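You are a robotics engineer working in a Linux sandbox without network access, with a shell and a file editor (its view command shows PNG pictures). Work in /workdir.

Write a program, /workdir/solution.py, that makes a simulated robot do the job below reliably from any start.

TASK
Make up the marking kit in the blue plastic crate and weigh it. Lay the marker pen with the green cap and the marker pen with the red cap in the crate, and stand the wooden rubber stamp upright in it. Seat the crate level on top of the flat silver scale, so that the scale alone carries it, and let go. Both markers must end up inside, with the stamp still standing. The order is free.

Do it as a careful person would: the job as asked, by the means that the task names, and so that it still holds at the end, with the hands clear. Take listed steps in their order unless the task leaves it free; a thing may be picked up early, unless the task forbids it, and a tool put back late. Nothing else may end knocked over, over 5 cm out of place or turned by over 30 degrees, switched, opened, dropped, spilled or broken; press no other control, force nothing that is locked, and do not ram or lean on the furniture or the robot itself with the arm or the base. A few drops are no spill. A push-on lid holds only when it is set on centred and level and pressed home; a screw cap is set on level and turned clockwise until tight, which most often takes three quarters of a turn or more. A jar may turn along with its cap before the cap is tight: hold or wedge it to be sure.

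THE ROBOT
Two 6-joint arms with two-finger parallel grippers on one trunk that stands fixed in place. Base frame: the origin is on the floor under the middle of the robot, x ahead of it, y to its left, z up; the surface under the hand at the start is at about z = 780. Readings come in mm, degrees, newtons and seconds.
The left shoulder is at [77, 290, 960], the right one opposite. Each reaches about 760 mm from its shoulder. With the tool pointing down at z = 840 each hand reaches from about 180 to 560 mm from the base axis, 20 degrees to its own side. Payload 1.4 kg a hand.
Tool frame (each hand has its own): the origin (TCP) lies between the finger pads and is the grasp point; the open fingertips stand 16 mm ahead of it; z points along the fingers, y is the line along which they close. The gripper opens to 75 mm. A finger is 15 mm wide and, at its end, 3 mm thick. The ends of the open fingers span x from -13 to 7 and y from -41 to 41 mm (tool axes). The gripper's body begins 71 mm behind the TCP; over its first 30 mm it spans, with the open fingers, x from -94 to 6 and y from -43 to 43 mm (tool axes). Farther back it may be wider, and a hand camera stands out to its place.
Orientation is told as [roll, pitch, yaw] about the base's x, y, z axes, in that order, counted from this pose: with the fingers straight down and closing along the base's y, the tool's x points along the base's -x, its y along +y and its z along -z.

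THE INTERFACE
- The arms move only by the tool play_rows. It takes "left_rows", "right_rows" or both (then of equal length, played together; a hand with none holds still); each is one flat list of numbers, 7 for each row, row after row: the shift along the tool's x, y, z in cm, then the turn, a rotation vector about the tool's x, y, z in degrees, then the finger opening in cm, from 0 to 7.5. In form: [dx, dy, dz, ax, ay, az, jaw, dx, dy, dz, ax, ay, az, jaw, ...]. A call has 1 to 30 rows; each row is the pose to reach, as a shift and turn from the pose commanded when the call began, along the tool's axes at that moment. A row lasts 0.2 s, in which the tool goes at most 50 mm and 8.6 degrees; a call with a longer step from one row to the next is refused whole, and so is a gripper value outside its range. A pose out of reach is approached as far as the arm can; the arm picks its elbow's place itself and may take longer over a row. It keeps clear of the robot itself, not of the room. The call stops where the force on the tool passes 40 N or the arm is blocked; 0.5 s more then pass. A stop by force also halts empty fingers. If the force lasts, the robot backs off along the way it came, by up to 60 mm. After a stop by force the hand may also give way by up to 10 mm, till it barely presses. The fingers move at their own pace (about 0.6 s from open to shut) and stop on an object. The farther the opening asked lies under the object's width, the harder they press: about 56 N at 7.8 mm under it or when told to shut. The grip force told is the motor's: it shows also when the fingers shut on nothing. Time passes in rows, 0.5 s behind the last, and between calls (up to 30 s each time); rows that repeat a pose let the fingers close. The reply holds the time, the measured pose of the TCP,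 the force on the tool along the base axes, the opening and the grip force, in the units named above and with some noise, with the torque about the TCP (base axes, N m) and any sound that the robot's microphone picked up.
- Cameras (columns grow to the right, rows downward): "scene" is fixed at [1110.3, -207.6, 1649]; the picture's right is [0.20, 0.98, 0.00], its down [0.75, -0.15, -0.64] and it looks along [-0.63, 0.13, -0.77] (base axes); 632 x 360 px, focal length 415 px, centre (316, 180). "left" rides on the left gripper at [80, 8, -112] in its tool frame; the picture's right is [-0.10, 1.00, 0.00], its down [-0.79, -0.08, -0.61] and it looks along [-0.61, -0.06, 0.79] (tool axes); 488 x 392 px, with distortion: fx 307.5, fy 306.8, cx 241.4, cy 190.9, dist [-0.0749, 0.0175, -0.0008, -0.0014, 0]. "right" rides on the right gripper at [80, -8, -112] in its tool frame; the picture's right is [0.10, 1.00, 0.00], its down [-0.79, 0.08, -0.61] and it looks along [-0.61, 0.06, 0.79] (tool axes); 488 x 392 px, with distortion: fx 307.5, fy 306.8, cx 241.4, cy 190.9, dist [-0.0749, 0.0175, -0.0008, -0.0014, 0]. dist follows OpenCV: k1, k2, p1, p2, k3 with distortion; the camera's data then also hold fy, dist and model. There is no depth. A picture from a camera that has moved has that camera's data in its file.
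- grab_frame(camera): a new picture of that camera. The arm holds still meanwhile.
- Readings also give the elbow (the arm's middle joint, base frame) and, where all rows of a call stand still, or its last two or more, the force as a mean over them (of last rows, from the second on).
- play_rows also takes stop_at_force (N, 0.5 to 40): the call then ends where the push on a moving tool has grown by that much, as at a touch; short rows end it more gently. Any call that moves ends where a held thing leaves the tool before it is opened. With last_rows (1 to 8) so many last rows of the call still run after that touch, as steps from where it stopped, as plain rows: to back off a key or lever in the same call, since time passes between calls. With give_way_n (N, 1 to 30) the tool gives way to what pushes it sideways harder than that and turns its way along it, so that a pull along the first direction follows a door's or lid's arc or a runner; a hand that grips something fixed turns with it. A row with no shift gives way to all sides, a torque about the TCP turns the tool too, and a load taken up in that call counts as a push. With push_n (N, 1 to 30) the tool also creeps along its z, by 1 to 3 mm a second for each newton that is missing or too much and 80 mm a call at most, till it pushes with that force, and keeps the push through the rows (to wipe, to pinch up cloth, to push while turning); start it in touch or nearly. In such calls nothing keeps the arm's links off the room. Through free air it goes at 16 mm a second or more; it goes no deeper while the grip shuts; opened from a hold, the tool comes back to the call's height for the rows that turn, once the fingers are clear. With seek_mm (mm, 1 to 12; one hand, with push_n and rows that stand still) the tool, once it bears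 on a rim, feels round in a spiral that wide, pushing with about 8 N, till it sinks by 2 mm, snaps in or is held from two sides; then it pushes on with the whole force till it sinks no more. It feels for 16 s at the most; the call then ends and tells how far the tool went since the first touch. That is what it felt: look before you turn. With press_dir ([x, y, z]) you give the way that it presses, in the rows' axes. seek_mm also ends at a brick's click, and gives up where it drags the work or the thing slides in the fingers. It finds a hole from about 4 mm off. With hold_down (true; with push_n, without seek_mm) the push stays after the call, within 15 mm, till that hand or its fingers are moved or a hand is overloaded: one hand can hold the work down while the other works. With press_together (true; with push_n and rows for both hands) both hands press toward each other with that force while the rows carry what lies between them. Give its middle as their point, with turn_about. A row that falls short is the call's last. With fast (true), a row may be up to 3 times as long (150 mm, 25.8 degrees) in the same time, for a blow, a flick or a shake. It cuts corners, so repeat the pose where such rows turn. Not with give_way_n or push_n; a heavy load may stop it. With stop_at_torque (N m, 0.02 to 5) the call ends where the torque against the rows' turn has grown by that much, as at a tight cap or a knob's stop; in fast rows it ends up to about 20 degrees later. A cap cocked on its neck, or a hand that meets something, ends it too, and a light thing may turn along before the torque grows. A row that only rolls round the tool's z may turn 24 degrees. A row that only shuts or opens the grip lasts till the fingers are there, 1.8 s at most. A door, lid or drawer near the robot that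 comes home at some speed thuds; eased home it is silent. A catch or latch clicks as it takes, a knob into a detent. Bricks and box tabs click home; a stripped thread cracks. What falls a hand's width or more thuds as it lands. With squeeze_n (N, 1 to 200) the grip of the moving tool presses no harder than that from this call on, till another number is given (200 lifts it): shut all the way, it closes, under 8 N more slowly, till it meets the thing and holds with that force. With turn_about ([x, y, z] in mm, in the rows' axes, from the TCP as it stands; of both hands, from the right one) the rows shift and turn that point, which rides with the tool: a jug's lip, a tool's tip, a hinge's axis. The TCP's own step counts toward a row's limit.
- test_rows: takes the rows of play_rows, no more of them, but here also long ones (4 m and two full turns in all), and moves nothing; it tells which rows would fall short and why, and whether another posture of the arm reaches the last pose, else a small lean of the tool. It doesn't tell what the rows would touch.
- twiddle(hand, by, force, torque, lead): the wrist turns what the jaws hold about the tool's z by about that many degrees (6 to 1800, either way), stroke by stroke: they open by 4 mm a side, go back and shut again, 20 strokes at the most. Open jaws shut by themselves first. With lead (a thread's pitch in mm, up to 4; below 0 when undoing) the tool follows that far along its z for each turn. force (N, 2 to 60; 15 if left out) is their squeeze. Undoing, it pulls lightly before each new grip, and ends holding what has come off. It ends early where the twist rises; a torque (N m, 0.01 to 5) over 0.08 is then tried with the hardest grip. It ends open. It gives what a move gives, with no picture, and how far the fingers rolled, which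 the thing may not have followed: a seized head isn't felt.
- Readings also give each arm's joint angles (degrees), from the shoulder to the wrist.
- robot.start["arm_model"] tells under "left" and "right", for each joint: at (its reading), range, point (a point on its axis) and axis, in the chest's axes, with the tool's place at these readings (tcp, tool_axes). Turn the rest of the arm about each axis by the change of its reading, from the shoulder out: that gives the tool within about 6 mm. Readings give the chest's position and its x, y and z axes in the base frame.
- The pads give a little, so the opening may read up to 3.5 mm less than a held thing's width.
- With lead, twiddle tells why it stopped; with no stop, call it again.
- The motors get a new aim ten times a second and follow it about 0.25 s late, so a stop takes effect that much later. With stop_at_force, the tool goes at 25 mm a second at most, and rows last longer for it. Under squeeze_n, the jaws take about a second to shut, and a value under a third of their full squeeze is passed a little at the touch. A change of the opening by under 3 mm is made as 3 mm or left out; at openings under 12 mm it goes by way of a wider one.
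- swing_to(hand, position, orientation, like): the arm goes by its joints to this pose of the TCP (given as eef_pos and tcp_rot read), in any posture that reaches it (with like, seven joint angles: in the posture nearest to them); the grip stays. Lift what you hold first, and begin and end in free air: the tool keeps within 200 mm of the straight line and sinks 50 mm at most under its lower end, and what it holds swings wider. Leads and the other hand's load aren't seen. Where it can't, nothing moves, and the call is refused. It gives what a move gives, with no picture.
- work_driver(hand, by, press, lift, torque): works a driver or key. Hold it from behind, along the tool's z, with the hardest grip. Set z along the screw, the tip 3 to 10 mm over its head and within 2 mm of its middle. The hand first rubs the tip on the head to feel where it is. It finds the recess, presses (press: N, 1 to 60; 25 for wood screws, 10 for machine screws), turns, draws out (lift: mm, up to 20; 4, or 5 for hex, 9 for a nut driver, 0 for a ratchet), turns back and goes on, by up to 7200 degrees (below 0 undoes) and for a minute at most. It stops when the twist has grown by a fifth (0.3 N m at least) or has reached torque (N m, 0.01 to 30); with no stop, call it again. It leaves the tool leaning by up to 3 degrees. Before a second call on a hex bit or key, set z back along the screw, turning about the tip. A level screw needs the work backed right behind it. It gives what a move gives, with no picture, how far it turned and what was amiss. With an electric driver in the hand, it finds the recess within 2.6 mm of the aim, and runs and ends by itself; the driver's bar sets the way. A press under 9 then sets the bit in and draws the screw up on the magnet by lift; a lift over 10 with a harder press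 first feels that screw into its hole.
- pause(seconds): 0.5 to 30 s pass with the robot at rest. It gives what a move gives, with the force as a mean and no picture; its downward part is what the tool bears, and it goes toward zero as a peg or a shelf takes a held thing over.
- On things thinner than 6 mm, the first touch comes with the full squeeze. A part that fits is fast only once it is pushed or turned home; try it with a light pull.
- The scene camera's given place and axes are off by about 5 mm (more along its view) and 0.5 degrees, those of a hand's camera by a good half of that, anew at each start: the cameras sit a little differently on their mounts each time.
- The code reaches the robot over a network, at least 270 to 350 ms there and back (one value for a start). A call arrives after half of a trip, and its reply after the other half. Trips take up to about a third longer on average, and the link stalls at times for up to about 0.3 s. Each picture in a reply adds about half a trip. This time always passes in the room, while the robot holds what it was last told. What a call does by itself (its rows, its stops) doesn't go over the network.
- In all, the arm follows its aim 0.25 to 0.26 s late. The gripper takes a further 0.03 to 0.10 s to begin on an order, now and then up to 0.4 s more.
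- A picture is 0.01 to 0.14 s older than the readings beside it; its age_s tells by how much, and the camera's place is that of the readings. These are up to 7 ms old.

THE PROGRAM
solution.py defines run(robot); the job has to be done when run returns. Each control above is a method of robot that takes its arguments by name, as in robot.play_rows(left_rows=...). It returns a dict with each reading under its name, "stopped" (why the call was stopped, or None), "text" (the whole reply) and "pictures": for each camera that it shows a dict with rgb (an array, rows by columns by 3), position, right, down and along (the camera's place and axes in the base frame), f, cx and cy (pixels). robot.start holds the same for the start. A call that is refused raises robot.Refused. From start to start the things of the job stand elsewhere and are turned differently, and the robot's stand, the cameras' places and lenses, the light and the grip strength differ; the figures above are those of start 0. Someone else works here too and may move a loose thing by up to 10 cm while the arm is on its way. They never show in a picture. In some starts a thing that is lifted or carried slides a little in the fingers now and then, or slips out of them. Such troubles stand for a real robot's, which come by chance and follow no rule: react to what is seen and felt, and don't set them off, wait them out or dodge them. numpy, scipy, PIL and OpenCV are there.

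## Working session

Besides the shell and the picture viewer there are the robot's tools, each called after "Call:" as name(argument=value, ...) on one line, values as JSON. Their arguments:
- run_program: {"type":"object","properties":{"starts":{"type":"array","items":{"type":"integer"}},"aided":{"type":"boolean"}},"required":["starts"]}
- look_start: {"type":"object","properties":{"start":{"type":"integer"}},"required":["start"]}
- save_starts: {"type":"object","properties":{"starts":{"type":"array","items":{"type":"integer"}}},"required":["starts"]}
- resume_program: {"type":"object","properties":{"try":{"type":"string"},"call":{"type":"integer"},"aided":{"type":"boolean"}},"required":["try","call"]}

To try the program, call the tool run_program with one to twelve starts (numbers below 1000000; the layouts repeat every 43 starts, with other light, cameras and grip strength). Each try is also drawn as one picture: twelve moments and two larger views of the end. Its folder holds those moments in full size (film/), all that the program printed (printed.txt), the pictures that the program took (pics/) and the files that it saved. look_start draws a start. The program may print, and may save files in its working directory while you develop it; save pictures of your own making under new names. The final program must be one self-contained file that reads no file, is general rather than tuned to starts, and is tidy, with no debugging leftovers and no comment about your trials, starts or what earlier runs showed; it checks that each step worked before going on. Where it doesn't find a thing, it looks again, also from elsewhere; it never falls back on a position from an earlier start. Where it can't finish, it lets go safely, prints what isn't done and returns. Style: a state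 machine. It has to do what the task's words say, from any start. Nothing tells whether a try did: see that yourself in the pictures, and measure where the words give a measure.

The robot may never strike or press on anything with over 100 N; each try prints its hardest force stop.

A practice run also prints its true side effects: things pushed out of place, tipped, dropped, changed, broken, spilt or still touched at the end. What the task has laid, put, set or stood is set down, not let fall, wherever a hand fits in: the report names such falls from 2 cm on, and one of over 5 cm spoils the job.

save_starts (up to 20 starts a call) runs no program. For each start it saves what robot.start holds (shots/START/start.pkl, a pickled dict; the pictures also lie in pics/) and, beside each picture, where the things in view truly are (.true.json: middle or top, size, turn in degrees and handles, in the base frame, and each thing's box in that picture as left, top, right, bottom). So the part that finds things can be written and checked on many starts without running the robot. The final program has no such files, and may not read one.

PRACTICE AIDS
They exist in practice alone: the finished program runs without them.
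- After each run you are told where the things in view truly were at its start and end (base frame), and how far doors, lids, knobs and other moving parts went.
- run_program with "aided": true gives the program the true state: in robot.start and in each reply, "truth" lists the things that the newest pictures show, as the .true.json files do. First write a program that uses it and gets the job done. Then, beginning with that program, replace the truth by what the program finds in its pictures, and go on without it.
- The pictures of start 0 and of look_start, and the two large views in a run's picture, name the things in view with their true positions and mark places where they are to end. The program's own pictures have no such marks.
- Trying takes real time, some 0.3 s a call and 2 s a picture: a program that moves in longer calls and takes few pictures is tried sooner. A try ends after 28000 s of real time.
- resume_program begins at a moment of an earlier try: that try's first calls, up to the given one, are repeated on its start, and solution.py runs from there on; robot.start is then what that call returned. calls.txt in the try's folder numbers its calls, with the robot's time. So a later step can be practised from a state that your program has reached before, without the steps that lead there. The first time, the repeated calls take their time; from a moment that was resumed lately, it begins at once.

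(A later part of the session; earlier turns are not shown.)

View /workdir/dev/v.png

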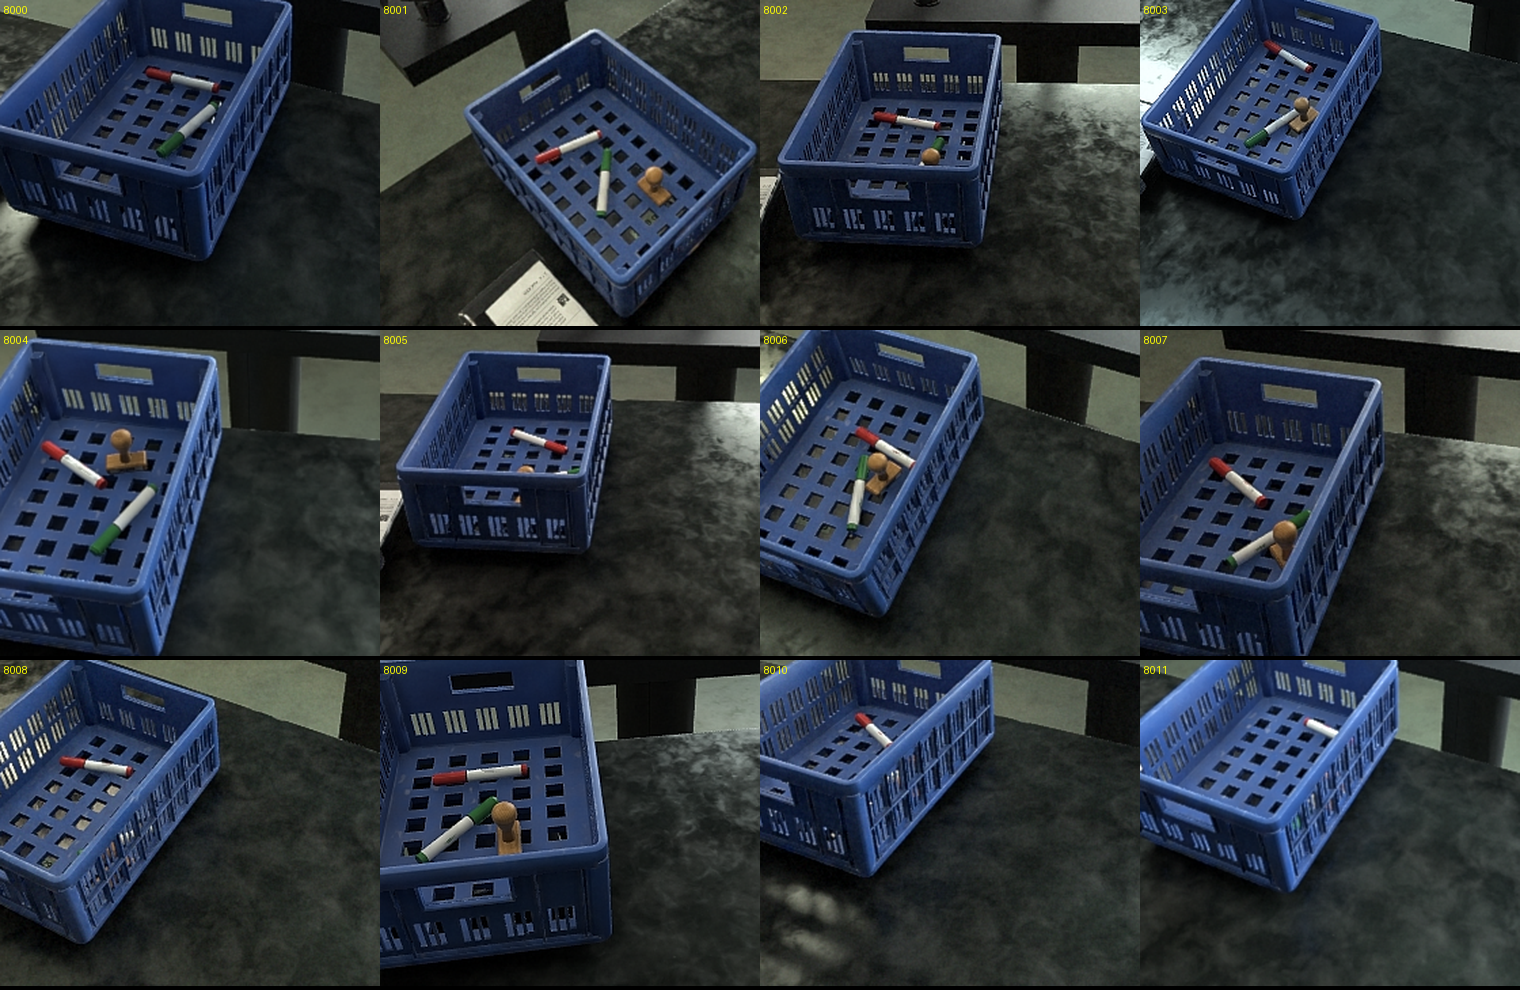

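View /workdir/runs/052_start8008/film.png

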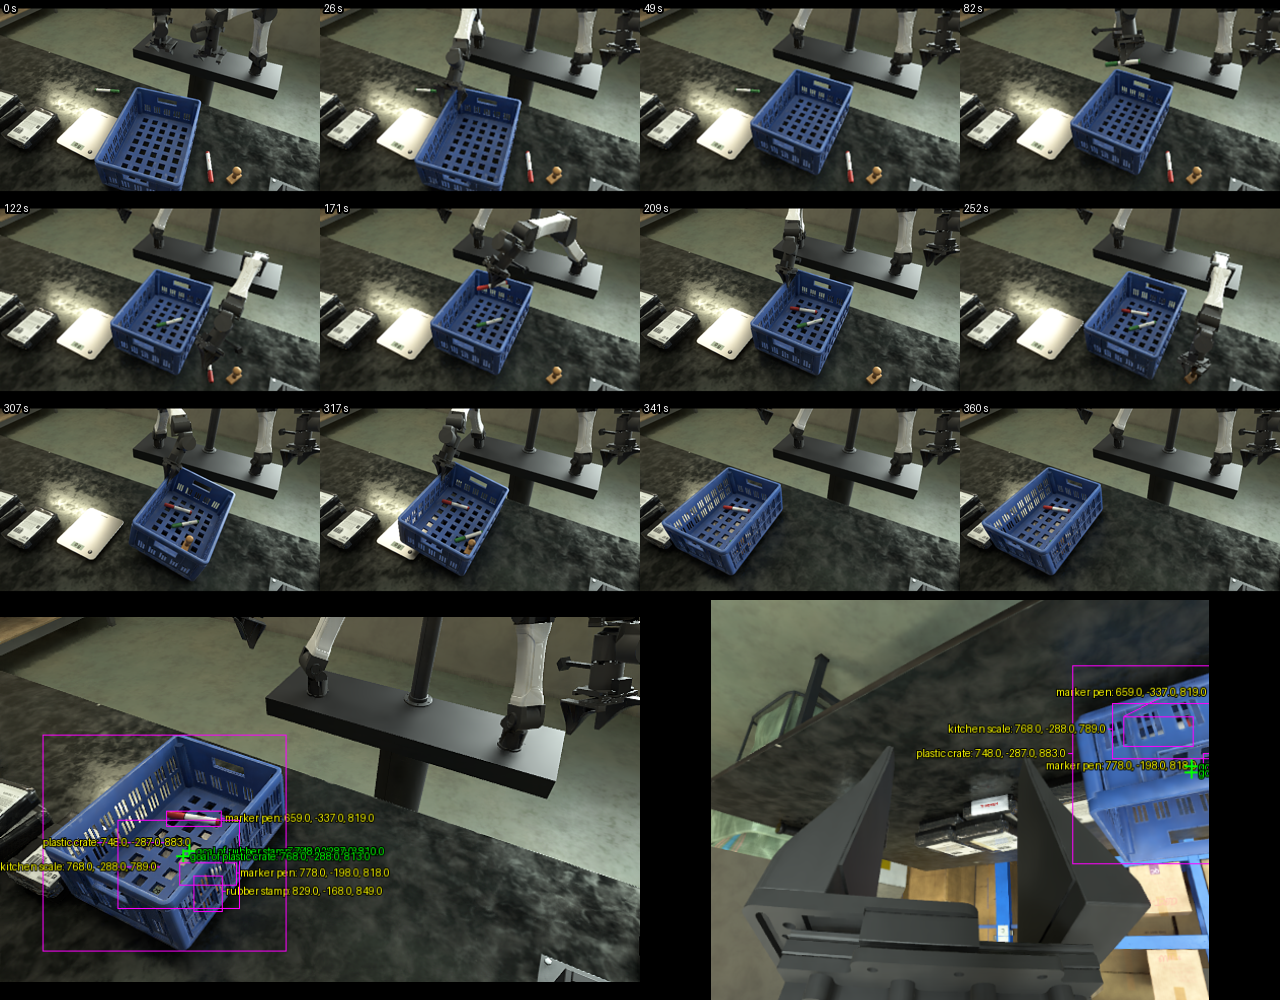

